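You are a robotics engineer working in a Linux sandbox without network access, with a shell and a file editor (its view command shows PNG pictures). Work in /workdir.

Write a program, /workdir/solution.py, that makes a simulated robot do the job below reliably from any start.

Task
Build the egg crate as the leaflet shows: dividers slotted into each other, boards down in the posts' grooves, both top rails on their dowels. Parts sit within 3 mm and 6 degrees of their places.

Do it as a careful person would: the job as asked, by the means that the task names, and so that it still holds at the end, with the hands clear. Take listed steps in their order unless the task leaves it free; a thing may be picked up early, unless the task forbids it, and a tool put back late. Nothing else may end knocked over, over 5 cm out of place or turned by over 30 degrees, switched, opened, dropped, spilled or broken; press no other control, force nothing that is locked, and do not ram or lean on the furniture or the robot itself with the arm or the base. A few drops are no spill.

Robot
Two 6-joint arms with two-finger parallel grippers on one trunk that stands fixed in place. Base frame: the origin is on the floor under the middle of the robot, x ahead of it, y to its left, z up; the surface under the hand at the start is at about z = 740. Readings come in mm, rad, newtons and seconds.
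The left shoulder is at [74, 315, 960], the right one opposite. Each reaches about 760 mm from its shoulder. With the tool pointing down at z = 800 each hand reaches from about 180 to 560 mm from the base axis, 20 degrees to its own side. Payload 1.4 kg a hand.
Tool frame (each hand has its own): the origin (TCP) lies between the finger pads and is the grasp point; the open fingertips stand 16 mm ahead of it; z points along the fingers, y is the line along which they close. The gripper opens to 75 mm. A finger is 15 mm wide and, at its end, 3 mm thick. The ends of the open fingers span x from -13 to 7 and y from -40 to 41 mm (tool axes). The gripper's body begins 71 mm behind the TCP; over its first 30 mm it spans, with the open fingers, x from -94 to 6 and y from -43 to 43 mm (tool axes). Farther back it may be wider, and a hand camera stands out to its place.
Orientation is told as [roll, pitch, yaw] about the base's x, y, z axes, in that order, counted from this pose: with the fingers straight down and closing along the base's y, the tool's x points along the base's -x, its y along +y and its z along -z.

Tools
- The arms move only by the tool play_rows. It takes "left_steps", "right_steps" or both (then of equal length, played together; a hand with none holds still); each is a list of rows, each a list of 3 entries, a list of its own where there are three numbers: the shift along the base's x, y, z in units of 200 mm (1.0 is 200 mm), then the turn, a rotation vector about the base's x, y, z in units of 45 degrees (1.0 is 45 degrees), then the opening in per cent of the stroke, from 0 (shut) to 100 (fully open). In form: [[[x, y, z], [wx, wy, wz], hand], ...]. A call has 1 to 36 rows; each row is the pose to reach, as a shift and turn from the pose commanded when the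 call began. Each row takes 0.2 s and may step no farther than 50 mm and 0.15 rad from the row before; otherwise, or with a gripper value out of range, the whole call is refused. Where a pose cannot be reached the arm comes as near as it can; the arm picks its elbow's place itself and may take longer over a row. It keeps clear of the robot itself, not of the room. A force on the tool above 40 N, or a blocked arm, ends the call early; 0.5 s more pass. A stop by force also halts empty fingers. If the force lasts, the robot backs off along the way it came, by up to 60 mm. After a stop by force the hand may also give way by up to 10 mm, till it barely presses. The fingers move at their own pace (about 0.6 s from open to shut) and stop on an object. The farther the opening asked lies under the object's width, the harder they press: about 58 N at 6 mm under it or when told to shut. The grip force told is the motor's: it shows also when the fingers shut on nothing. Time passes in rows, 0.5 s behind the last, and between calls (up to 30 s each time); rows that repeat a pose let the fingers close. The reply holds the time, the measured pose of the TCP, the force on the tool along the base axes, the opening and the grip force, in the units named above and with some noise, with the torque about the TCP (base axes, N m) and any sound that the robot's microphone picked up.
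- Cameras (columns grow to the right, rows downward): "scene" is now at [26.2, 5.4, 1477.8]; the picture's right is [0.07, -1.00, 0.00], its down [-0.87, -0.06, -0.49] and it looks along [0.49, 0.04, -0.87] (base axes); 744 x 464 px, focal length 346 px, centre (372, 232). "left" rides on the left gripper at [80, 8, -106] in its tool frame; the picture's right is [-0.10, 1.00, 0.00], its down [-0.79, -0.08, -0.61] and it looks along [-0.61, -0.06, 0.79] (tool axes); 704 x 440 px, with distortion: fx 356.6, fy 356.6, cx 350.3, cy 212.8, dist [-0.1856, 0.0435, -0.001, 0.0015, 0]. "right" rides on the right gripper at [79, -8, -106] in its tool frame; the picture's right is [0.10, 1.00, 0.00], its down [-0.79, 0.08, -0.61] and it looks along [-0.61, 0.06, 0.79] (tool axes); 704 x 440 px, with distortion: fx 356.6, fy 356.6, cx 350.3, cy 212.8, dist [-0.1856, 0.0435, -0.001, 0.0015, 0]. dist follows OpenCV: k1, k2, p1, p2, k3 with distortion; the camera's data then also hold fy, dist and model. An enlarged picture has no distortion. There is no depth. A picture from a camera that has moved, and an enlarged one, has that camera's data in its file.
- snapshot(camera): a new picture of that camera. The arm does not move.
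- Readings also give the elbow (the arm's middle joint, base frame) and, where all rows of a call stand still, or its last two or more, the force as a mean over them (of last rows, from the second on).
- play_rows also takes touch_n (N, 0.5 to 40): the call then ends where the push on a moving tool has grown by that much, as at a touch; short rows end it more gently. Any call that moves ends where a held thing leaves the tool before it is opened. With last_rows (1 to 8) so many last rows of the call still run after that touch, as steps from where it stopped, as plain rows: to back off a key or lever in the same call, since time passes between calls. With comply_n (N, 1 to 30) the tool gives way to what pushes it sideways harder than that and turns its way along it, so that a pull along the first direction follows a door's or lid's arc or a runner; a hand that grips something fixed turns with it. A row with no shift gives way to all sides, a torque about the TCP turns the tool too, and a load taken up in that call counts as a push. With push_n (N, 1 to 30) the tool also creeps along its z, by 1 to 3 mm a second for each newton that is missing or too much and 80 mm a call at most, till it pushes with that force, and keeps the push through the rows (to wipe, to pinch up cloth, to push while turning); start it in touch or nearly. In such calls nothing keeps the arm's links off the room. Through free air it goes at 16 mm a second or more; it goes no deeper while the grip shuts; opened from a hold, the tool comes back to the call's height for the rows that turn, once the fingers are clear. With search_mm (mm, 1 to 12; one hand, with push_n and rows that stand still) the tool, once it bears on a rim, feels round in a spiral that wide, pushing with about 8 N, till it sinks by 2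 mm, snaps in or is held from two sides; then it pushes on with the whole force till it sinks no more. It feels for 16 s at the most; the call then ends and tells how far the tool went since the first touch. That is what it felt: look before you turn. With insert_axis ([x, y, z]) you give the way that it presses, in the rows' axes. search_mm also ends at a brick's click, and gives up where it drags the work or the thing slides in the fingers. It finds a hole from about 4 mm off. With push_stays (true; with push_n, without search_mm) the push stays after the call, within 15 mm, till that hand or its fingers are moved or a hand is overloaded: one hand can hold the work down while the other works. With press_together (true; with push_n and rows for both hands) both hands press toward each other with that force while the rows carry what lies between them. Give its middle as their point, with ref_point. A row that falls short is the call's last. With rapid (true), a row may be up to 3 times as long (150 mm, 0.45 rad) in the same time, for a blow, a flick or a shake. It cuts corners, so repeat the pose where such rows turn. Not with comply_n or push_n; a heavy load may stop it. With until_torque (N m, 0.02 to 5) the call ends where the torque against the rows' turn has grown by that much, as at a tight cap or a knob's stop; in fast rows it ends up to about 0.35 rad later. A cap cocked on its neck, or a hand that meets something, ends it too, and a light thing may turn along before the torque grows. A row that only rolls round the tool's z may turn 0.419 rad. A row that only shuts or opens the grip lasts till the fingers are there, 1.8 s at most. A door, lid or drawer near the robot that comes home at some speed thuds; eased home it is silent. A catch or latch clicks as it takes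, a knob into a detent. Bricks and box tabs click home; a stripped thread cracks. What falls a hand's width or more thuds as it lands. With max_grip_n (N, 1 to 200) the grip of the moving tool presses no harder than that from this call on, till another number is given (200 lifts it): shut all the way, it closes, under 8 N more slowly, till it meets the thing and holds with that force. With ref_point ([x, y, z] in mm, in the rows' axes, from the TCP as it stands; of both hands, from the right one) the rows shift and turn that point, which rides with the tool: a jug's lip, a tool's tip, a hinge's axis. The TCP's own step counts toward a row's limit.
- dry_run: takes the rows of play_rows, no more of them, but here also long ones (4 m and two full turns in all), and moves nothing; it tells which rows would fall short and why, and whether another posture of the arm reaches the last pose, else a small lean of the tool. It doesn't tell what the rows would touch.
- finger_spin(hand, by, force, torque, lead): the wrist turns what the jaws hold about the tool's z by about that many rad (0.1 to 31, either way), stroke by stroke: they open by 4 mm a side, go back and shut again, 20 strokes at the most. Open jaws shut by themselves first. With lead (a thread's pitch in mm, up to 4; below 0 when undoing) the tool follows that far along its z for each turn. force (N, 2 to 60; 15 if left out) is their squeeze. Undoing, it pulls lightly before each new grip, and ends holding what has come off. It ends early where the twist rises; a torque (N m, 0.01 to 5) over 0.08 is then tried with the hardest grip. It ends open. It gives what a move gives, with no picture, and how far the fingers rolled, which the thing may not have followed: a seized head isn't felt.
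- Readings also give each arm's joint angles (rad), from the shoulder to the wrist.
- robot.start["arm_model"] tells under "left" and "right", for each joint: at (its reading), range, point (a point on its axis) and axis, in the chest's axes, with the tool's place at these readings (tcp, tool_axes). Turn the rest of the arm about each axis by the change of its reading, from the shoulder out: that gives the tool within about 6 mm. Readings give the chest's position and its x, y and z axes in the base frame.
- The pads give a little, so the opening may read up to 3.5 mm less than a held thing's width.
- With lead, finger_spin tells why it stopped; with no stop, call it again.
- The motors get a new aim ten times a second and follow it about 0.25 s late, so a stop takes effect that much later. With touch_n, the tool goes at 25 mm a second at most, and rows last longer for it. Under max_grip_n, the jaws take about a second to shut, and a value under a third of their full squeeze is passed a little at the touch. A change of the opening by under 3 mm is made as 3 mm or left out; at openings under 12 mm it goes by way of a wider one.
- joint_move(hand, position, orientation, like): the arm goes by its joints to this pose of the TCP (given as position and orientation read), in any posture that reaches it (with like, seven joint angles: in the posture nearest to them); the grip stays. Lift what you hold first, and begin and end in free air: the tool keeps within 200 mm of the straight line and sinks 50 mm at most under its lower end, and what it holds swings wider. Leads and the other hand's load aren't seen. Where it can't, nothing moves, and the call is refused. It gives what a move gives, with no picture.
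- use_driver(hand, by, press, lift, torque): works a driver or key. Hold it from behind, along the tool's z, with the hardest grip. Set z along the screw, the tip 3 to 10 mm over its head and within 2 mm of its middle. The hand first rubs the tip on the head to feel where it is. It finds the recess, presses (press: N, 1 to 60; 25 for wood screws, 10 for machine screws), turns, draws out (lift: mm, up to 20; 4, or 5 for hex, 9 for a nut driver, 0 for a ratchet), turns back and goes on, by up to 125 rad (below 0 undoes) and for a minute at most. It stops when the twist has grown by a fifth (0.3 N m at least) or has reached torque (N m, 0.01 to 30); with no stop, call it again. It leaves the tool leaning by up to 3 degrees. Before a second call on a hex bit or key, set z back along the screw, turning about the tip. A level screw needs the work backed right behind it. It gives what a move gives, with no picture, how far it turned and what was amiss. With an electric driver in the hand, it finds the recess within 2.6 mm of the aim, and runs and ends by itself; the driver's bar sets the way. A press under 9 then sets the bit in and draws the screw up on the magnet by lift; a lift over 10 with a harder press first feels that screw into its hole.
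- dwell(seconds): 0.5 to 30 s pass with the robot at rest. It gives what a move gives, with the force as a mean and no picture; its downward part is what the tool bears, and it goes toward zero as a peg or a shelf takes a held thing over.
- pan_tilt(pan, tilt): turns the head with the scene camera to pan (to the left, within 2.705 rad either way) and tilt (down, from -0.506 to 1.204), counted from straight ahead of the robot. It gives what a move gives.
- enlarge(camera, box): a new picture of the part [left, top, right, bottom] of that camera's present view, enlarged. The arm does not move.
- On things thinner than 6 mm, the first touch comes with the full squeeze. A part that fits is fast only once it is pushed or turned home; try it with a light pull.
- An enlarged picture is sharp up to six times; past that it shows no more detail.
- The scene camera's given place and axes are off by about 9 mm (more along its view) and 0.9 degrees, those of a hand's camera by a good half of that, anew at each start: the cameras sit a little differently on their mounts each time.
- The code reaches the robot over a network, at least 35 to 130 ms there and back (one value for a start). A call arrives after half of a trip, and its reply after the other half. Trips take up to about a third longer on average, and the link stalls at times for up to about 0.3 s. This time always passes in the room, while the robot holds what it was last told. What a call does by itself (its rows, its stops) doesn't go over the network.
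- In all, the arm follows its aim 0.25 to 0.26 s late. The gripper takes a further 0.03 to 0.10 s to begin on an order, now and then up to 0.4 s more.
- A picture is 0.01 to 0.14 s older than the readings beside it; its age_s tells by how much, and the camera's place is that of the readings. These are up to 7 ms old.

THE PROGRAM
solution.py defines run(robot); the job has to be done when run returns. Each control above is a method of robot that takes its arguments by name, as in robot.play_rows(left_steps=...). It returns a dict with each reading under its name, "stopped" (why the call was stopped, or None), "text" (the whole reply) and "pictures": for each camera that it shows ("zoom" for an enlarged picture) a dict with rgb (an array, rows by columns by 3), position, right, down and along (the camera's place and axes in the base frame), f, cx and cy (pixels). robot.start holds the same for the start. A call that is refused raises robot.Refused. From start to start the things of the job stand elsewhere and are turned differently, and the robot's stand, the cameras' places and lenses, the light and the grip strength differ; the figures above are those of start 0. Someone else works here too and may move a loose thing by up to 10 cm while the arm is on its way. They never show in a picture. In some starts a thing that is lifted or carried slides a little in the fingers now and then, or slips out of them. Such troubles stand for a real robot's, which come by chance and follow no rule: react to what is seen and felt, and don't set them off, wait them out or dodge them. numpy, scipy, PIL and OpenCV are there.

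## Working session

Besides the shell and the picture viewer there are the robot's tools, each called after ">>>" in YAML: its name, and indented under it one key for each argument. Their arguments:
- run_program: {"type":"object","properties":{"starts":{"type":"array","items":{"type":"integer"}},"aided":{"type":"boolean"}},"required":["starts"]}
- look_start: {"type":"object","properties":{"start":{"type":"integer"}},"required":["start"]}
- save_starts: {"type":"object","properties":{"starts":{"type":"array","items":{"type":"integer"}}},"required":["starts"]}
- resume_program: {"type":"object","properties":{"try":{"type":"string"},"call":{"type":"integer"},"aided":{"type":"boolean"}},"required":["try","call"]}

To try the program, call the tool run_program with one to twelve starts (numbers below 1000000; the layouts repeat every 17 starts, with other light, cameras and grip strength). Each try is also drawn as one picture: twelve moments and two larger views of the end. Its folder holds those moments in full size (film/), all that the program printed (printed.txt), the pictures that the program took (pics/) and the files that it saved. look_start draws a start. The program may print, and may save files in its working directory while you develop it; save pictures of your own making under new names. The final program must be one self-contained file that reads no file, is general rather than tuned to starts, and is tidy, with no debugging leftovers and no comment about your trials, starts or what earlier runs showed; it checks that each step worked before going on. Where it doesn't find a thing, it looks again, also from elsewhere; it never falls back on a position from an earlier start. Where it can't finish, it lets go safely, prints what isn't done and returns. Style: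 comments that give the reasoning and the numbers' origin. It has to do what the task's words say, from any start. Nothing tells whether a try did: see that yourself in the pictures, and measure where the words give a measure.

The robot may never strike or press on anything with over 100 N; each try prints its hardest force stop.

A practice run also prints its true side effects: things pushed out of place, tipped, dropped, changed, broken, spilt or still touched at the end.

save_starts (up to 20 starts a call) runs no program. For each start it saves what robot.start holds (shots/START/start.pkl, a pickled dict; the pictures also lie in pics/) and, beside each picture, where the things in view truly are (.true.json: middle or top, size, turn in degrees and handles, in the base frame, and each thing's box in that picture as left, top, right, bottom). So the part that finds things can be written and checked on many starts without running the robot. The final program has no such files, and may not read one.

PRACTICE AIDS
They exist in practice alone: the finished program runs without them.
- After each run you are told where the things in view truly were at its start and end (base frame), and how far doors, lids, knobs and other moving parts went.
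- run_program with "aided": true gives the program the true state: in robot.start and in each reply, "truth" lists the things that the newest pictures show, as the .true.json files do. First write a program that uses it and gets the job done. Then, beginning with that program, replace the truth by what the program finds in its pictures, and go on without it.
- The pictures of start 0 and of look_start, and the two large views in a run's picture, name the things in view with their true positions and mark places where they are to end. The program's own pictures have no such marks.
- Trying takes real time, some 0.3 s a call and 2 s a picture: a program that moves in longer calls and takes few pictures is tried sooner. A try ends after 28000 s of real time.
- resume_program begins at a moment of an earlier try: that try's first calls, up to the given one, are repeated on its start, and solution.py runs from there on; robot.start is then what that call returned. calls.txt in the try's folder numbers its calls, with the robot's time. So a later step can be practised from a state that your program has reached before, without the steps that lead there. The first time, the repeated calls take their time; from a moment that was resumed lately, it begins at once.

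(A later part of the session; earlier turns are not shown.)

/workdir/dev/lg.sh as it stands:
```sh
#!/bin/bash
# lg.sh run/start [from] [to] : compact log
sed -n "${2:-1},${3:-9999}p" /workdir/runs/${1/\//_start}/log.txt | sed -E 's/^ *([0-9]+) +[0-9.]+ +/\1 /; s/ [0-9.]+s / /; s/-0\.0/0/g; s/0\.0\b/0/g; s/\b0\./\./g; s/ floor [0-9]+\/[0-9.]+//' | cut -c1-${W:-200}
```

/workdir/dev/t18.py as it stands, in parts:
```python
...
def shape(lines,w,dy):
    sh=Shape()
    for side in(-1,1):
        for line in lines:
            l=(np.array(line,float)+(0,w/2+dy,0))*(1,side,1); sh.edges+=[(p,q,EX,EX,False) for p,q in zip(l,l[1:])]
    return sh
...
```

```bash
cd /workdir && grep -n "thread q" runs/024_start24/log.txt | tail -12 | cut -c1-90 | head -6; awk '$1>=1228 && $1<=1300' runs/024_start24/pulses.txt | awk '{printf "%s %s want",$1,$3; for(i=11;i<=16;i++) printf " %5.2f",$i; printf " | got"; for(i=23;i<=28;i++) printf " %5.2f",$i; printf " | st"; for(i=17;i<=22;i++) printf " %4.1f",$i; print ""}' | sed 's/ 0\.00/     /g' | head -42; n=$(grep -n "look#210" runs/024_start24/log.txt | cut -d: -f1); W=190 dev/lg.sh 024/24 $n $((n+20))
```

```text
411: 742  830.7    thread q [-29.5 20.6 3.2 64.2 3.3 -29.2]
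453: 830  922.1    thread q [59.3 29.8 -11.7 66.4 4.2 -36.5]
508: 985 1088.3    thread q [34.0 53.7 -49.4 67.5 26.7 -55.8]
530:1062 1164.1    thread q [34.0 55.0 -50.8 68.6 27.4 -56.6]
560:1146 1251.9    thread q [34.2 54.8 -49.4 67.2 27.2 -56.2]
614:1225 1349.4    thread q [34.2 53.8 -49.1 68.6 26.3 -56.8]
1231 0 want                          0.35       | got  0.06 -0.16  0.48 -0.26  0.38  0.03 | st  0.2  0.6  0.0 -0.3 -0.0  0.3
1235 0 want                         -0.23 -0.32 | got -0.04 -0.10  0.34 -0.14 -0.76 -0.34 | st  0.2  0.6  0.0 -0.3  0.6  0.1
1236 0 want             -0.30        0.36  0.18 | got  0.01  0.16 -0.81  0.19  0.35  0.19 | st  0.2  0.6  0.5 -0.3 -0.0  0.3
1237 0 want        0.12                    0.45 | got -0.01  1.63 -0.67  0.51  0.09  0.43 | st  0.2  0.6  0.0 -0.3 -0.0  0.3
1238 0 want       -1.11                         | got -0.02 -0.45  0.40 -0.30 -0.07  0.09 | st  0.2 -0.5  0.0 -0.3 -0.0  0.3
1242 0 want                         -0.43 -0.35 | got -0.05  0.04  0.04       -0.77 -0.38 | st  0.2  0.4  0.0 -0.3  0.4  0.1
1243 0 want  0.31       -0.14       -0.23       | got  0.43  0.13 -0.31  0.14 -0.58  0.14 | st  0.2  0.4  0.3 -0.3  0.2  0.3
1244 0 want  0.12                               | got  0.12  0.09 -0.19  0.14  0.10 -0.06 | st  0.1  0.4  0.0 -0.3 -0.0  0.3
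1245 0 want                               -0.07 | got  0.02 -0.15  0.27 -0.18 -0.03 -0.16 | st  0.1  0.4  0.0 -0.3 -0.0  0.1
1246 0 want                               -0.01 | got -0.02 -0.06  0.12 -0.08 -0.01 -0.16 | st  0.1  0.4  0.0 -0.3 -0.0  0.0
1247 0 want  0.11       -0.09       -0.28  0.27 | got  0.13  0.15 -0.31  0.29 -0.35  0.29 | st  0.1  0.4  0.2 -0.3  0.0  0.3
1248 0 want  0.09  0.06 -0.20       -0.16  0.09 | got  0.11 -0.11  0.26 -0.35 -0.46  0.07 | st  0.1  0.4  0.1 -0.3  0.0  0.3
1249 0 want                          0.26       | got -0.05 -0.09  0.54 -0.15  0.10  0.07 | st  0.1  0.4  0.0 -0.3 -0.0  0.3
1250 0 want             -0.36        0.22       | got  0.07 -0.20  0.90 -0.25  0.26 -0.03 | st  0.1  0.4  0.3 -0.3  0.0  0.3
1251 0 want             -0.88                   | got -0.01  0.12  0.31 -0.52  0.08 -0.02 | st  0.1  0.4  0.5 -0.3  0.0  0.3
1266 0 want                   -0.35  0.13       | got  0.06 -0.06  0.17 -0.46  0.14  0.07 | st  0.1  0.4  0.0 -0.6  0.0  0.3
1270 1 want        0.69                         | got -0.13  1.01  0.15  0.19  0.04 -0.05 | st  0.1  0.4  0.0 -0.3  0.0  0.3
1274 0 want        0.25 -0.68       -0.64 -0.19 | got -0.03 -0.02  0.09 -0.18 -0.48 -0.41 | st  0.1  0.3  0.7 -0.3 -0.1 -0.0
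1275 0 want             -0.39       -0.21       | got  0.09  0.06 -0.23  0.10 -0.18  0.02 | st  0.1  0.4  0.8 -0.3 -0.0  0.3
1276 0 want        0.17 -0.43              0.20 | got -0.07  0.46 -0.60 -0.06  0.02  0.13 | st  0.1  0.4  0.8 -0.3  0.0  0.3
1277 0 want  0.17 -0.21             -0.34  0.43 | got  0.03 -0.54 -0.14  0.11 -0.34  0.23 | st  0.1 -0.3  0.0 -0.3 -0.0  0.4
1278 0 want  0.16  0.38                    0.19 | got  0.17  1.16  0.13 -0.08 -0.04  0.39 | st  0.2  0.3  0.0 -0.3  0.0  0.5
1279 0 want       -0.80                         | got  0.05 -1.23  1.22 -0.28 -0.03  0.02 | st  0.2 -0.4  0.0 -0.3  0.0  0.4
1283 0 want             -0.54             -0.38 | got -0.08 -0.20  0.12 -0.22  0.03 -0.28 | st  0.2  0.1  0.7 -0.3  0.0 -0.2
1284 0 want             -0.33             -0.24 | got  0.01  0.11 -0.16  0.16       -0.29 | st  0.2  0.1  0.8 -0.3  0.0 -0.1
1285 0 want             -0.38                   | got -0.03  0.10 -0.36  0.06 -0.05  0.01 | st  0.2  0.1  0.8 -0.3  0.0  0.4
1286 0 want                               -0.11 | got -0.01 -0.02  0.03  0.02  0.02 -0.17 | st  0.2  0.1  0.0 -0.3  0.0 -0.1
1287 0 want  0.19       -0.23       -0.25  0.12 | got  0.19  0.12 -1.20  0.07 -0.45  0.11 | st  0.2  0.1  0.8 -0.3 -0.0  0.4
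1288 0 want  0.18        0.73              0.27 | got -0.02 -0.12  0.61  0.15  0.02  0.04 | st  0.2  0.1  0.0 -0.3  0.0  0.4
1289 0 want  0.18  0.19                    0.12 | got  0.10  0.06 -0.04  0.10 -0.06  0.03 | st  0.3  0.1  0.1 -0.3  0.0  0.5
1290 0 want  0.10  0.14                         | got  0.03  0.96 -0.30  0.13 -0.02  0.03 | st  0.4  0.2  0.1 -0.3  0.0  0.6
1291 0 want       -0.61              0.22       | got  0.08 -0.14 -0.24  0.09  0.31       | st  0.5 -0.5  0.1 -0.3  0.0  0.6
1292 0 want       -0.37             -0.20  0.20 | got       -1.90  1.68 -0.40 -0.37  0.51 | st  0.5 -0.4  0.1 -0.3 -0.1  0.6
1293 0 want        0.61       -0.66       -0.46 | got  0.13  0.42  0.41 -0.92 -0.05 -0.10 | st  0.5  0.0  0.1 -0.6 -0.0 -0.1
1294 0 want                         -0.21 -0.56 | got -0.00 -0.03  0.06 -0.11 -0.24 -0.42 | st  0.5  0.1  0.1 -0.3 -0.2  0.0
1298 1 want        0.71                         | got  0.02  1.10 -0.33  0.26 -0.02  0.02 | st  0.5  0.1  0.1 -0.3 -0.0  0.5
1228 look#210 874/.83 1687/.88 1058/.80 hand[1.0 -.2 -.5 0 0 .2] end b 215/.87[-3.0 -.1 -.2 -.1 1.2 .1][0 .1 0] AT[-8.3 6.3 98.8 .4 1.3 -.1]
1229 lowered [10.3 6.5] -> [-1.3 -.4 -1.0 -.1 .2 .2]
1231 settle [1.0 -.5 -.7 0 .2 -.1] 1 pulses -> .93 [.9 .6 .1 -.2 -.1 -.1]
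1234 look#211 840/.85 1674/.88 1063/.81 hand[-.5 .6 .2 -.1 0 -.1] end b 226/.90[.5 0 .1 -.1 -.2 0][0 0 0] AT[.9 1.0 86.1 -.2 -.6 .2]
1238 settle [.2 1.4 .4 -.2 -.3 0] 4 pulses -> 6.64 [4.9 .7 6.6 -.6 .3 .7]
1241 look#212 889/.83 1697/.89 1071/.80 hand[.5 -.2 .3 0 .1 .1] end b 225/.88[-.1 0 -.1 0 .1 0][0 0 0] AT[-.8 .9 77.6 .5 .2 -.2]
1251 settle [1.1 .6 -1.6 -.5 -2.1 .7] 10 pulses -> 6.13 [5.4 3.0 5.4 -.3 -.4 .2]
1251 RETREAT
1257 look#213 955/.84 1641/.90 1049/.81 hand[-.4 .8 .7 -.1 0 -.1] end b 217/.87[-.1 -.1 .2 -.1 0 0][0 -.1 0] AT[-9.2 12.7 85.2 1.7 3.0 .1]
1260 thread q [34.1 54.2 -49.7 68.1 27.0 -56.4]
1263 look#214 822/.85 1690/.89 1062/.79 hand[-.2 -.6 -.6 .1 0 0] end b 221/.87[0 0 -.1 0 .1 0][-.1 0 0] AT[-3.1 4.9 99.0 .2 .3 0]
1264 lowered [9.1 7.9] -> [-3.3 4.3 -5.5 .9 .7 -.1]
1266 settle [1.2 1.0 0 -.2 .4 .3] 1 pulses -> .53 [.2 .3 .6 -.1 .1 .2]
1269 look#215 842/.85 1665/.88 1062/.82 hand[-.3 .4 -.2 -.1 0 0] end b 224/.92[.1 0 .1 0 -.1 0][0 0 0] AT[.8 .4 86.2 -.2 -.3 .1]
1270 swing [6.9] [-1.3 10.1 1.5 1.9 .4 -.5]
1270 lowered [-1.8 -2.8] -> [-1.4 3.3 -2.3 1.0 .4 0]
1273 look#216 893/.84 1697/.88 1070/.80 hand[0 .1 .1 0 0 0] end b 226/.88[0 0 -.1 0 0 0][0 0 0] AT[-1.3 3.4 76.0 .9 .5 .1]
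1279 settle [2.0 2.7 -.2 -1.0 -1.9 .8] 6 pulses -> 5.97 [4.0 2.1 .8 -.5 -1.1 1.0]
1282 look#217 885/.84 1687/.88 1069/.80 hand[.2 -.3 0 .1 0 .1] end b 224/.89[-.2 0 0 0 .1 0][.1 0 0] AT[-3.7 2.0 73.9 .5 1.4 -.5]
1294 settle [4.3 1.7 .8 -.4 -.9 1.0] 12 pulses -> .94 [1.1 .6 -.3 .5 -.7 -.1]
1297 look#218 884/.84 1633/.88 1062/.80 hand[.6 -.4 -.5 0 0 0] end b 217/.88[.1 0 .2 0 -.1 0][0 .1 0] AT[-2.5 -1.1 76.7 -.9 1.6 0]
```

```bash
cd /workdir && cat > dev/th.py <<'E'
import re,glob,sys,numpy as np
rows=[]
for d in sorted(sum([glob.glob(f'/workdir/runs/{r}_start*') for r in sys.argv[1:]],[])):
    cur=None
    for l in open(d+'/log.txt'):
        m=re.match(r' *(\d+) +([\d.]+) +(.*)',l)
        if not m: continue
        c,r=int(m[1]),m[3]
        if r.startswith('insert') and 'RAISED' not in r: cur=dict(run=d[14:],kind=r.split()[1],c0=c,q=None,re=0,sw=0,n=0)
        elif cur and r.startswith('thread q') and cur['q'] is None: cur['q']=[float(x) for x in r[10:-1].split()]
        elif cur and r.startswith('RETREAT'): cur['re']+=1
        elif cur and r.startswith('look#'): cur['n']+=1
        elif cur and (r.startswith('let_go') or 'insert RAISED' in r):
            cur['calls']=c-cur['c0']; cur['fail']='RAISED' in r
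            if cur['q']: rows.append(cur)
            cur=None
for k in ('long','cross','post','side','end','top'):
    R=[r for r in rows if r['kind']==k]; print(k,len(R),'calls median %d p90 %d'%tuple(np.percentile([r['calls'] for r in R],[50,90])),'retreats',sum(r['re']>0 for r in R),'fails',sum(r['fail'] for r in R))
for lo,hi in((-60,-46),(-46,-40),(-40,-30),(-30,-15),(-15,10),(10,90)):
    R=[r for r in rows if lo<=r['q'][2]<hi]
    if R: print('elbow',lo,hi,len(R),'calls %d'%np.median([r['calls'] for r in R]),'retreats',sum(r['re']>0 for r in R))
for r in rows:
    if r['re']: print(r['run'],r['c0'],r['kind'],r['q'],r['re'],r['calls'],'FAIL'*r['fail'])
E
python3 dev/th.py 022; python3 dev/th.py 024
```

```text
long 23 calls median 31 p90 38 retreats 0 fails 0
cross 37 calls median 62 p90 480 retreats 12 fails 9
post 33 calls median 33 p90 49 retreats 1 fails 0
side 29 calls median 117 p90 474 retreats 15 fails 14
end 26 calls median 243 p90 359 retreats 14 fails 13
top 12 calls median 36 p90 42 retreats 0 fails 0
elbow -60 -46 8 calls 281 retreats 8
elbow -46 -40 3 calls 180 retreats 2
elbow -40 -30 6 calls 272 retreats 5
elbow -30 -15 35 calls 94 retreats 13
elbow -15 10 91 calls 43 retreats 12
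elbow 10 90 17 calls 45 retreats 2
022_start23 578 post [-41.4, 16.3, 26.0, 44.1, -4.7, 48.1] 1 80 
022_start24 158 cross [44.6, 38.0, -12.1, 51.0, 15.6, -49.1] 3 470 FAIL
022_start24 644 cross [45.6, 37.7, -11.6, 51.5, 13.5, -47.8] 1 209 
022_start24 1303 side [-49.9, 37.2, -21.7, 65.7, 15.9, -48.3] 1 266 
022_start24 1706 end [58.8, 29.3, -11.6, 66.9, 4.0, -36.9] 2 466 
022_start24 2205 end [33.5, 53.6, -49.2, 68.0, 26.9, -55.8] 3 281 FAIL
022_start24 2502 end [33.6, 54.1, -50.5, 69.4, 27.3, -56.7] 3 281 FAIL
022_start24 2799 end [33.2, 52.7, -48.6, 67.4, 28.5, -57.1] 3 285 FAIL
022_start24 3100 end [32.1, 49.4, -39.8, 60.5, 31.8, -56.4] 3 267 FAIL
022_start24 3383 end [31.8, 48.7, -38.5, 59.1, 33.0, -56.5] 3 423 FAIL
022_start24 3822 end [31.1, 47.0, -34.4, 55.5, 35.2, -56.0] 3 299 FAIL
022_start24 4137 end [31.1, 46.1, -32.9, 54.5, 35.9, -56.3] 3 251 FAIL
022_start24 4404 end [31.0, 46.3, -32.1, 53.5, 36.1, -56.0] 3 278 FAIL
022_start24 4698 end [29.8, 45.0, -28.8, 49.3, 39.5, -55.5] 3 370 FAIL
022_start24 5084 end [30.0, 45.0, -28.5, 49.2, 39.3, -55.5] 3 302 FAIL
022_start24 5402 end [29.2, 43.3, -25.6, 46.6, 41.1, -55.4] 3 235 FAIL
022_start24 5653 end [29.5, 43.9, -26.3, 47.0, 40.8, -55.4] 3 318 FAIL
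022_start24 5987 end [28.7, 42.8, -22.4, 42.0, 44.4, -54.3] 3 348 FAIL
022_start27 229 cross [46.3, 40.8, -18.2, 44.9, 8.5, -28.5] 3 829 FAIL
022_start27 1074 cross [44.4, 40.2, -15.7, 38.8, 9.2, -25.3] 3 562 FAIL
022_start27 1652 cross [37.0, 58.8, -44.8, 71.8, 39.5, -90.0] 3 180 FAIL
022_start27 1849 cross [36.9, 61.0, -50.1, 79.5, 40.2, -97.8] 3 147 FAIL
022_start27 2013 cross [39.2, 36.4, -4.5, 29.5, 34.2, -52.7] 3 557 FAIL
022_start27 2586 cross [40.2, 28.6, 13.8, 0.3, 20.4, -23.5] 3 496 FAIL
022_start27 3256 cross [-28.8, 30.8, -1.0, 52.0, -30.3, 74.8] 3 322 FAIL
022_start27 3594 cross [-27.2, 28.0, 5.8, 46.0, -37.1, 74.0] 3 174 FAIL
022_start32 192 cross [47.1, 31.1, -2.3, 49.2, 9.1, -45.1] 1 146 
022_start32 372 cross [53.6, 25.3, 6.7, 44.2, 8.1, -38.6] 1 300 
022_start32 1088 side [-53.2, 37.0, -22.7, 67.8, 9.6, -54.6] 3 401 FAIL
022_start32 1583 side [-53.1, 37.6, -24.4, 68.8, 9.7, -54.4] 3 481 FAIL
022_start32 2080 side [-49.1, 52.7, -49.3, 87.2, -1.8, -51.4] 3 274 FAIL
022_start32 2404 side [-55.1, 34.1, -17.6, 63.0, 16.2, -55.8] 3 594 FAIL
022_start32 3014 side [-48.8, 53.2, -49.6, 87.2, -1.2, -51.2] 3 401 FAIL
022_start32 3431 side [-48.2, 53.4, -50.0, 87.4, -3.1, -50.8] 3 627 FAIL
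022_start32 4108 side [-55.1, 34.2, -18.1, 63.5, 15.7, -56.0] 3 373 FAIL
022_start32 4497 side [-48.9, 50.9, -45.8, 86.7, -0.3, -53.6] 3 380 FAIL
022_start32 4931 side [-52.8, 38.6, -26.3, 70.7, 9.4, -54.8] 3 473 FAIL
022_start32 5420 side [-47.7, 53.2, -48.9, 86.9, -4.7, -50.0] 3 278 FAIL
022_start32 5715 side [-62.5, 26.7, 6.7, 39.5, 28.0, 115.7] 3 117 FAIL
022_start32 5850 side [-62.1, 26.9, 6.0, 40.0, 27.5, 115.7] 3 117 FAIL
022_start32 5985 side [-62.2, 26.5, 6.6, 39.4, 27.7, 115.8] 3 117 FAIL
022_start32 6120 side [-62.2, 26.9, 6.0, 40.0, 27.5, 115.7] 3 118 FAIL
long 17 calls median 31 p90 37 retreats 0 fails 0
cross 24 calls median 49 p90 72 retreats 0 fails 0
post 32 calls median 29 p90 41 retreats 0 fails 0
side 10 calls median 70 p90 112 retreats 0 fails 0
end 12 calls median 113 p90 217 retreats 4 fails 2
top 9 calls median 30 p90 42 retreats 0 fails 0
elbow -60 -46 3 calls 219 retreats 3
elbow -40 -30 3 calls 30 retreats 0
elbow -30 -15 29 calls 49 retreats 1
elbow -15 10 54 calls 38 retreats 0
elbow 10 90 15 calls 29 retreats 0
024_start24 982 end [34.0, 53.7, -49.4, 67.5, 26.7, -55.8] 3 219 FAIL
024_start24 1223 end [34.2, 53.8, -49.1, 68.6, 26.3, -56.8] 3 199 FAIL
024_start24 1603 end [28.9, 43.3, -23.4, 43.0, 42.8, -54.6] 1 137 
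024_start41 990 end [33.4, 53.4, -48.4, 66.4, 28.0, -56.4] 2 274 
```

```bash
cd /workdir && n=$(grep STOPPED runs/024_start33/log.txt | awk '{print $1}'); python3 dev/ev.py 024/33 $((n-60)) $((n+50)) | grep -v "seat\|turns" | cut -c1-500; k=$(grep -n STOPPED runs/024_start33/log.txt | cut -d: -f1); W=200 dev/lg.sh 024/33 $((k-8)) $((k+3)); echo; n=$(grep STOPPED runs/024_start45/log.txt | awk '{print $1}'); python3 dev/ev.py 024/45 $((n-40)) $((n+70)) | cut -c1-300 | head -20
```

```text
== 024/33
 #181[-3.4 -.1 76.5 .7 1.7 -.3] v #182[-1.6 .7 69.4 1.0 .9 -.3] <12p 1.19> #183[.6 .3 70.5 1.1 1.6 -.2] v #184[3.2 1.2 61.8 1.4 .5 -.2] #185[1.5 .2 .8 .3 -.4 .2] |L #186[1.2 .1 .2 .1 0 .2] #187[1.3 .4 .2 .2 .1 .1]
1070 pick end board: {end board [1.6 .4 -.1 -4.8 0 0]}
  !1083 STOPPED play_rows right joints allow a turn about the tool's z of: [0.0, -0.698] stops so far: 1, the hardest at 52 N stopped in row 16 (right hand): the force on the tool passed its limit at 52 N (th (#191 low 0.30)
  !1089 look RAISED Changed the end board is not where it was
  !1089 recover 
  !1095 take_stock end board {long stand [6.9 3.4 0 0 0 4.3]} {long stand [11.7 -4.4 2.3 .4 .5 7.0]}
  !1099 lose end board
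  !1102 find_fallen end board
  !1103 locate#1 3s end board score 0.96 [587.3 -251.6 781.6] up [0.4 -0.7 10.0] (#198 low 0.47)
  !1107 locate#2 5s end board score 2.03 [588.6 -251.7 782.3] up [0.1 -1.0 9.9]
  !1107 found end board [588.6 -251.6 782.5] up [0.0 -1.0 10.0] on long stand
  !1107 inspect {long stand [.2 -.3 -.2 0 .1 -.4]}
  !1116 slide long stand 
  !1116 clear_away top rail 
1117 pick top rail: {long stand [-2.6 -.1 0 -.1 -.2 .1]} 23.0 w24 d11 cost 0.9
1066 watch left
1070 look#188 854/.68 2079/.87 hand[-.6 .2 -.3 -.1 -.1 .2][0 .2 .1] @[395.9 43.9 -44.9] z1010.5
1070 pick end board
1070 grip right end board 
1075 look#189 1062/.72 1277/.77 hand[4.2 .1 -3.6 0 0 .2] end b 181/.97[.4 .1 .3 0 -.1 -.2]
1080 settle [11.4 16.9 -5.5 -2.7 .3 2.8] 4 pulses -> 1.45 [-.3 2.3 1.5 .1 -1.8 -.1]
1082 seek moved end board [1.6 .4 -.1 -4.8 0 0]
1082 look#190 1035/.72 1234/.78 hand[-1.8 1.0 1.6 -.2 -.1 -.2] end b 146/.97[4.5 -.1 0 -4.5 0 .1]
1083 STOPPED play_rows right joints allow a turn about the tool's z of: [0, -.698] stops so far: 1, the hardest at 52 N stopped in row 16 (right hand): the force on the tool passed its limit at 52 N (
1087 settle [14.6 48.4 17.1 -7.6 -4.4 5.1] 4 pulses -> 8.71 [16.0 14.1 13.0 .9 -3.5 1.2]
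1089 look#191 1026/.40 1162/.43 end b 141/.30[0 0 0 0 0 0]
1089 look RAISED Changed the end board is not where it was

== 024/45
 #234[-.3 -1.1 10.4 -.6 .4 -.2] #235[0 .2 .3 -.1 0 -.2] |L {post [.7 -1.6 1.6 -2.2 -.2 32.2]} #236[0 -.1 -.2 .8 -.2 -.2] #237[-.1 0 -.1 .7 -.1 -.2]
  !1288 seat top rail OK [-0.1 0.0 -0.1 0.7 -0.1 -0.2]
1288 pick top rail: {hand [21.7 -5.5 8.6 2.2 -1.0 -1.7]} {top rail [14.2 22.6 -.1 0 0 .5]} (#238 low 0.51) {long stand [-.1 1.6 0 0 0 .1]} {hand [19.8 -3.2 -32.2 1.6 1.1 -1.1]} 22.9 w24 d10 cost 0.5 {top rail [.4 -.1 1.1 .1 -.9 -.1]} |I
  !1311 STOPPED play_rows right joints allow a turn about the tool's z of: [1.571, -2.618] stopped in row 6 (right hand): the held thing left the tool; the commanded pose is now the measured one
  !1311 insert RAISED Halt a part has slipped out of the fingers
  !1311 recover 
  !1312 lose top rail |L
  !1318 take_stock 
  !1323 find_fallen top rail
  !1324 locate#1 2s top rail score 1.68 [532.7 -560.5 756.6] up [-0.0 10.0 -0.3]
  !1328 locate#2 4s top rail score 1.27 [515.8 -556.4 788.3] up [4.6 -8.8 -1.1]
  !1328 turned top rail [0.0 0.0 14.0 180.0 0.0 0.0]
  !1329 locate#3 5s top rail score 2.54 [534.9 -562.2 752.8] up [-0.1 -10.0 0.2]
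  !1333 locate#4 7s top rail score 2.35 [514.6 -553.6 789.3] up [-4.6 -8.8 1.0]
  !1334 locate#5 8s top rail score 3.35 [514.7 -553.7 789.3] up [-4.6 -8.8 1.0]
  !1338 locate#6 10s top rail score 2.49 [829.7 -402.6 753.9] up [-0.3 8.8 -4.7]
  !1338 turned top rail [0.0 0.0 14.0 180.0 0.0 0.0]
  !1339 locate#7 12s top rail score 4.18 [535.5 -563.5 752.2] up [0.1 10.0 -0.2]
  !1343 locate#8 15s top rail score 3.60 [506.9 -539.4 797.8] up [-4.6 8.8 -1.1]
```

```bash
cd /workdir && cat src/37_fallen.py; k=$(grep -n "find_fallen" runs/024_start45/log.txt | head -1 | cut -d: -f1); W=200 dev/lg.sh 024/45 $((k-16)) $((k+8)); python3 - <<'E'
import cv2,numpy as np
a=[cv2.imread(f'/workdir/runs/024_start45/{n}.jpg') for n in('loc002','look238')]
w=max(x.shape[1] for x in a); cv2.imwrite('/workdir/dev/a.png',np.vstack([cv2.copyMakeBorder(x,0,0,0,w-x.shape[1],0) for x in a]))
E
```

```text
# ----------------------------------------------------------------------------
# Finding a part that has fallen: it may lie any way round, on or between the other things
# ----------------------------------------------------------------------------
def first_hits(view, pixels, bodies):
    """How far along the view each pixel meets a body or else the table, which body (or -1), and where."""
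    T = view.camera.world
    rays = view.rays(pixels) @ T[:3, :3].T
    depth, owner = (TABLE - T[2, 3]) / np.minimum(rays[:, 2], -1e-3), np.full(len(rays), -1)
    for i, body in enumerate(bodies):
        back = inv(body.world)
        start, scale = apply(back, T[:3, 3]), 1 / (back[:3, :3] @ rays.T + 1e-9)
        for box in body.shape.boxes:
            t = (box - start)[:, :, None] * scale
            enter, leave = np.minimum(*t).max(0), np.maximum(*t).min(0)
            hit = (enter < leave) & (enter > 0) & (enter < depth)
            depth[hit], owner[hit] = enter[hit], i
    return depth, owner, T[:3, 3] + rays * depth[:, None]


def height_chart(bodies):
    """The height of the highest thing over each cell of the table."""
    chart = np.full((len(GRID_X), len(GRID_Y)), TABLE, np.float32)
    boxes = [apply(body.world, box_points(*box, 1e3)) for body in bodies for box in body.shape.boxes]
    for points in sorted(boxes, key=lambda points: points[:, 2].max()):
        cells = ((points[:, 1::-1] - (GRID_Y[0], GRID_X[0])) / CELL).round().astype(np.int32)
        cv2.fillConvexPoly(chart, cv2.convexHull(cells), float(points[:, 2].max()))
    return chart


@cache
def box_faces(kind):
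    """Points on the faces of a part's main box, about its middle, with their normals and shares of the broadest face."""
    rows = []
    for axis, side in product(range(3), (-1, 1)):
        ticks = [((np.arange(n) + 0.5) / n - 0.5) * extent for extent in kind.size for n in [min(int(extent / 14) + 1, 8)]]
        ticks[axis] = [side * kind.size[axis] / 2]
        points = list(product(*ticks))
        rows += [(*p, *side * np.eye(3)[axis], kind.size.min() / kind.size[axis] / len(points)) for p in points]
    return np.array(rows, np.float32)


class Clues:
    """What a view shows beyond the known things: a part's colour where another should be, and edges of nothing known."""

    def __init__(self, view, kind, known, screens, open_table):
        self.view, self.kind = view, kind
        pixels = np.stack(np.meshgrid(*(np.arange(0, n, 2.0) for n in view.size)), -1)
        depth, owner, spots = (a.reshape(*pixels.shape[:2], -1).squeeze() for a in first_hits(view, pixels, known + screens))
        clear = view.inside(pixels, 0)
        table = clear & (owner < 0) & (on_grid(open_table, spots) > 0)
        shares = {name: share[::2, ::2] for name, share in colour_shares(view, pixels[table if table.any() else clear])[0].items()}
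        self.gain = (shares[kind.colour] - shares["table"]) * table
        for i, thing in enumerate(known):
            self.gain += (shares[kind.colour] - shares[thing.kind.colour or "dark"]) * (owner == i)
        self.depth = np.where(clear, depth, 0)
        explained = np.zeros_like(view.blind)
        u, v = Marks(view, known, known + screens, pitch=2).uv.round().astype(int).T
        explained[v, u] = 1
        foreign = cv2.resize(((owner < 0) & ~table | (owner >= len(known))).astype(np.uint8), view.size)
        self.distances = edge_distances(view, view.blind | foreign | cv2.dilate(explained, np.ones((5, 5))))
        outline = Shape().block(-kind.size / 2, kind.size / 2).samples
        self.outline = outline[outline[:, 13] % int(kind.size.max() / 14) == 0].astype(np.float32)

    def score(self, poses, blur):
        """For poses of the main box's middle; about 1 each for a whole face of its colour and for all its edges."""
        to_camera = (inv(self.view.camera.world) @ poses).astype(np.float32)
        R, t = to_camera[:, :3, :3].transpose(0, 2, 1), to_camera[:, None, :3, 3]
        sight = unit(-t @ to_camera[:, :3, :3])[:, 0]

        def shown(points):
            local = points @ R + t
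            uv = self.view.pixels(local)
            u, v = np.moveaxis(np.clip(uv, 0, self.view.size - 2).round().astype(int), -1, 0)
            return uv, u, v, (np.abs(uv - np.stack([u, v], -1)).max(-1) < 1) & (local[..., 2] < self.depth[v // 2, u // 2] + 8)

        faces = box_faces(self.kind)
        _, u, v, seen = shown(faces[:, :3])
        colour = (self.gain[v // 2, u // 2] * seen * np.maximum(sight @ faces[:, 3:6].T, 0)) @ faces[:, 6]
        uv, u, v, seen = shown(self.outline[:, :3])
        seen &= np.maximum(sight @ self.outline[:, 6:9].T, sight @ self.outline[:, 9:12].T) > 0
        along = self.view.pixels((self.outline[:, :3] + self.outline[:, 3:6]) @ R + t) - uv
        way = np.round(np.arctan2(-along[..., 0], along[..., 1]) * 8 / np.pi).astype(int) % 8
        width = np.maximum(blur * self.view.f[0] / np.abs(t[..., 2]), 1.2)
        near = 1 / (1 + (self.distances[way, v, u] / width) ** 2)
        return colour + 2 * ((near - 0.25) * seen).mean(1)


def locate(kind, clues, chart, last, reach, rng, count=40000):
    """The pose that explains the clues best, and its score. last is where the part was, reach how far it may have got.

    Tumbled poses are let down on the chart of heights; the best of them then climb in ever smaller steps."""
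    middle, hull = last @ kind.middle, box_faces(kind)[:, :3]
    broad = SQUARE_TURNS[np.abs(SQUARE_TURNS[:, 2, kind.size.argmin()]).argmax()]
    tilts = rng.normal(size=(count, 3)) * (1, 1, 0) * rng.choice((0.01, 0.15, 0.4, 1.0), (count, 1))
    turn = Rotation.from_rotvec(tilts) * Rotation.from_rotvec(np.outer(rng.uniform(0, 2 * np.pi, count), EZ))
    poses = np.tile(middle, (count, 1, 1))
    poses[:, :3, :3] = turn.as_matrix() @ broad
    poses[:, :2, 3] += rng.normal(size=(count, 2)) * reach

    def lowest(poses):
        """How far each pose is above the things under it, and above the table."""
        points = hull @ poses[:, :3, :3].transpose(0, 2, 1) + poses[:, None, :3, 3]
        return (points[..., 2] - on_grid(chart, points)).min(1), points[..., 2].min(1) - TABLE

    def stirred(poses, step):
        out = poses.copy()
        size = step * rng.uniform(0.2, 1.3, (len(poses), 1)) * (rng.random((len(poses), 6)) < 0.6)
        twists = rng.normal(size=(len(poses), 6)) * size
        # A turn about each axis moves the farthest corner by about a step.
        out[:, :3, :3] = poses[:, :3, :3] @ Rotation.from_rotvec(
            twists[:, 3:] * 2 / np.maximum(np.roll(kind.size, 1), np.roll(kind.size, 2))).as_matrix()
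        out[:, :3, 3] += np.einsum("nij,nj->ni", poses[:, :3, :3], twists[:, :3])
        return out

    def worth(poses, blur):
        scores = np.concatenate([sum(c.score(some, blur) for c in clues) for some in np.array_split(poses, len(poses) // 4000 + 1)])
        over, above = lowest(poses)
        return scores - 0.02 * (np.maximum(over - 6, 0) + 3 * np.maximum(-above - 1, 0))

    # Some have dropped straight down, and some have slipped in between the things.
    poses[:count // 8] = stirred(np.tile(middle, (count // 8, 1, 1)), 10)
    over, above = lowest(poses)
    poses[:, 2, 3] -= over + (above - over) * np.clip(rng.uniform(-2, 1.5, count), 0, 1)
    poses[0] = middle
    for blur, seeds in ((8, 300), (8, 300), (6, 200), (5, 120), (4, 80), (3, 50), (2, 30), (1.5, 20), (1, 12), (0.7, 8)):
        poses = poses[np.argsort(-worth(poses, blur))[:seeds]]
        for _ in range(3):
            family = np.concatenate([poses, stirred(np.tile(poses, (3000 // seeds, 1, 1)), 1.5 * blur)])
            scores = worth(family, blur).reshape(-1, seeds)
            poses = family[scores.argmax(0) * seeds + np.arange(seeds)]
    scores = scores.max(0)
    return poses[scores.argmax()] @ inv(kind.middle), scores.max()
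1310 seek moved top rail [.4 -.1 1.1 .1 -.9 -.1]
1310 look#241 104/.89 49/.59 top r 104/.89[-1.3 0 1.7 .1 -.2 -.5]
1310 watch left
1310 insert top rail [105.0 0]
1311 STOPPED play_rows right joints allow a turn about the tool's z of: [1.571, -2.618] stopped in row 6 (right hand): the held thing left the tool; the commanded pose is now the measured one
1311 insert RAISED Halt a part has slipped out of the fingers
1311 recover 
1312 lose top rail
1313 let_go right
1315 park left
1316 park right
1318 take_stock 
1320 look#242 2262/.92[0 0 0] @[364.3 -8.7 88.3] z948.5
1321 look#243 866/.62 short 797/.59[0 -.2 -.3] @[360.3 304.9 -74.9] z948.5
1322 look#244 1316/.66 long  1017/.61[0 -.2 0] @[444.4 -300.4 -71.1] z948.5
1323 look#245 562/.93 post  201/.97[0 .1 0] @[500.3 263.8 83.0] z948.5
1323 find_fallen top rail
1323 park left
1323 park right
1324 locate#1 top rail score 1.68 [532.7 -560.5 756.6] up [0 10 -.3]
1328 look#246 .0s
1328 locate#2 top rail score 1.27 [515.8 -556.4 788.3] up [4.6 -8.8 -1.1]
1328 turned top rail [0 0 14.0 180 0 0]
1328 park right
1329 locate#3 top rail score 2.54 [534.9 -562.2 752.8] up [-.1 -10 .2]
```

View /workdir/dev/a.png

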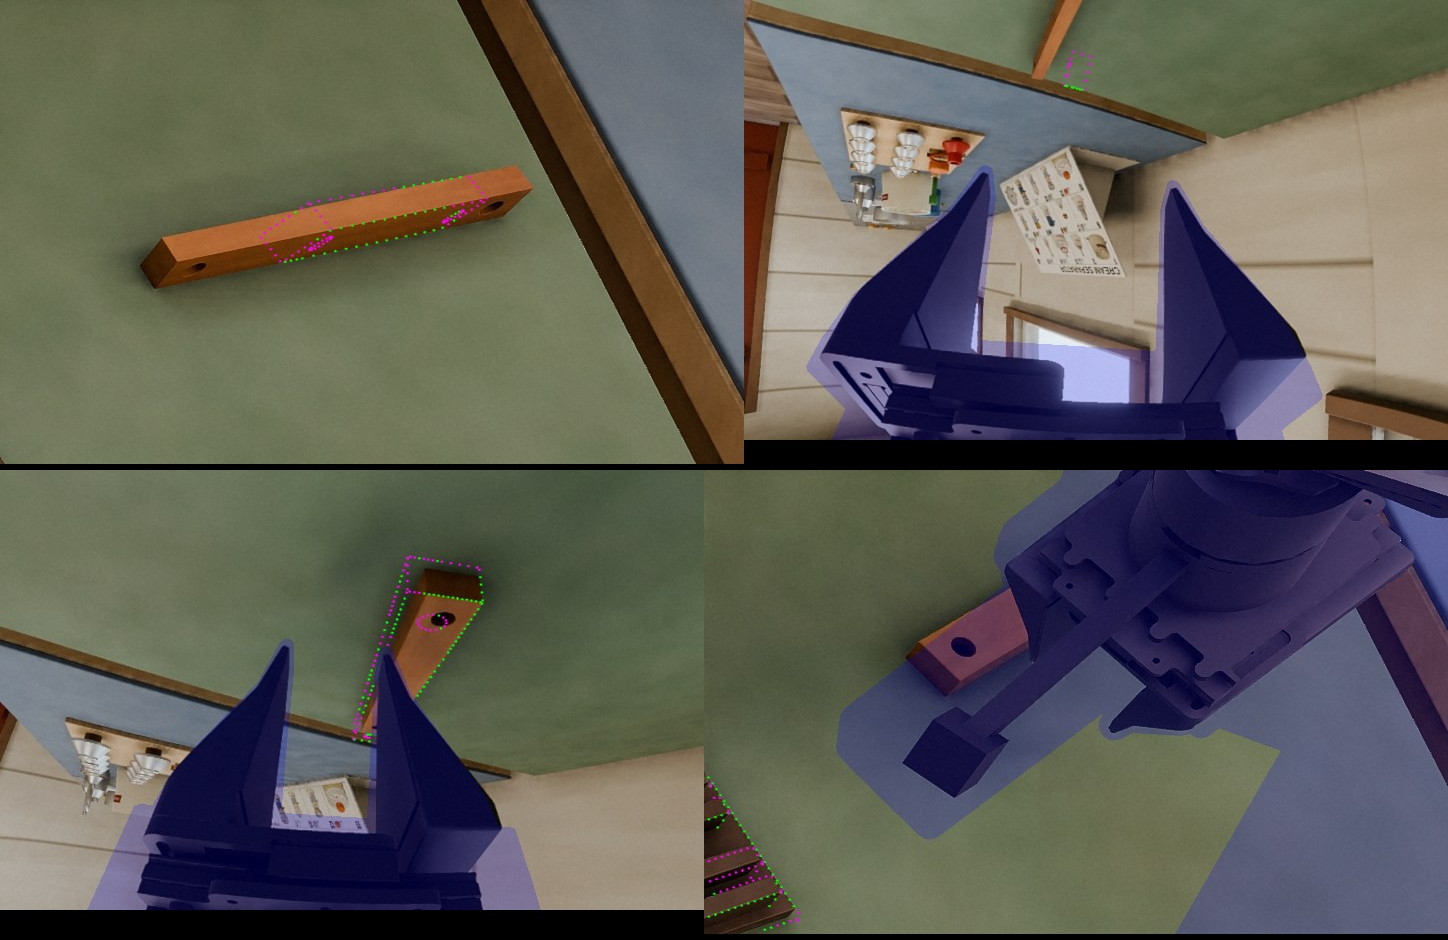

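```bash
cd /workdir && python3 - <<'E'
import re,glob,numpy as np
for d in sorted(glob.glob('runs/02[124]_start*')):
    out=[]
    for l in open(d+'/log.txt'):
        m=re.match(r' *(\d+) .*seek moved (.*) \[(.*)\]',l)
        if m:
            v=np.array(m[3].split(),float); n=np.linalg.norm(v[:3])
            if m[2]=='hand' and n>4: out.append(f'{m[1]}:{n:.0f}')
    if out: print(d[5:],' '.join(out[:14]))
E
awk '$1>=1075 && $1<=1087' runs/024_start33/pulses.txt | awk '{printf "%s q",$1; for(i=5;i<=10;i++) printf " %6.1f",$i; printf " want"; for(i=11;i<=16;i++) printf " %5.2f",$i; printf " | got"; for(i=23;i<=28;i++) printf " %5.2f",$i; print ""}'; grep -h "gripped" runs/02[24]_start*/log.txt | sed -E 's/.*q \[//; s/\]//' | awk '{b=int(($3+60)/5); c[b]++} END{for(i=0;i<8;i++) printf "%d:%d ", i*5-60, c[i]; print ""}'
```

```text
021_start15 2639:6 2646:6 2646:5 2750:17 2841:25 2852:48
021_start20 20:10 320:5 326:6 396:5
021_start21 343:4
021_start26 1029:4 1749:8 1818:8 1882:15 1894:8
021_start7 173:5 221:9
022_start14 85:8 698:9
022_start23 1010:4 1646:6
022_start24 1247:8 1247:8
022_start27 3110:5 3110:15 3232:5 3836:4 3848:6
022_start29 1335:21 1451:15
022_start31 579:5 1403:5
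024_start27 661:25
024_start33 312:4
024_start41 1361:8
024_start45 1294:24 1297:38
1077 q   -3.3   69.5  -58.8   76.5   31.1  -72.2 want  0.61  0.64 -1.47 -3.54  0.80 -0.54 | got  0.35  0.09  0.24 -3.64  1.96 -0.52
1078 q   -2.9   69.6  -58.5   72.8   33.0  -72.7 want  0.00  0.00  0.00 -1.38 -0.21  0.24 | got -0.03  0.15  0.07 -1.01  0.74  0.20
1079 q   -2.9   69.7  -58.4   71.8   33.8  -72.5 want  0.19  0.00 -0.66  0.00 -1.48  0.34 | got  0.23 -0.45  0.63 -0.34 -0.75  0.32
1080 q   -2.7   69.3  -57.8   71.5   33.0  -72.2 want  0.08  0.00 -0.41 -0.37 -1.07  0.40 | got  0.20  0.20 -0.61  0.13 -0.73  0.26
1084 q   -2.9   76.8  -62.8   81.4   37.8  -71.5 want -0.62 -0.69 -4.57 -6.91 -2.19  0.23 | got -0.32 -2.72  5.96 -5.22 -0.32  1.11
1085 q   -3.3   74.1  -56.9   76.2   37.5  -70.4 want  0.00 -1.07 -4.28 -5.85 -2.72  0.17 | got  0.08 -0.31 -0.40 -4.01 -2.39  0.59
1086 q   -3.2   73.8  -57.3   72.2   35.1  -69.8 want  0.00 -0.99 -2.66 -3.05 -0.33  0.15 | got -0.04 -0.84  1.27 -2.58 -0.61  0.22
1087 q   -3.2   72.9  -56.0   69.6   34.5  -69.6 want  0.00 -0.97 -2.07 -1.93  0.30  0.37 | got  0.01 -0.19  0.16 -1.08  0.17  0.03
-60:0 -55:0 -50:3 -45:4 -40:4 -35:3 -30:11 -25:19 
```

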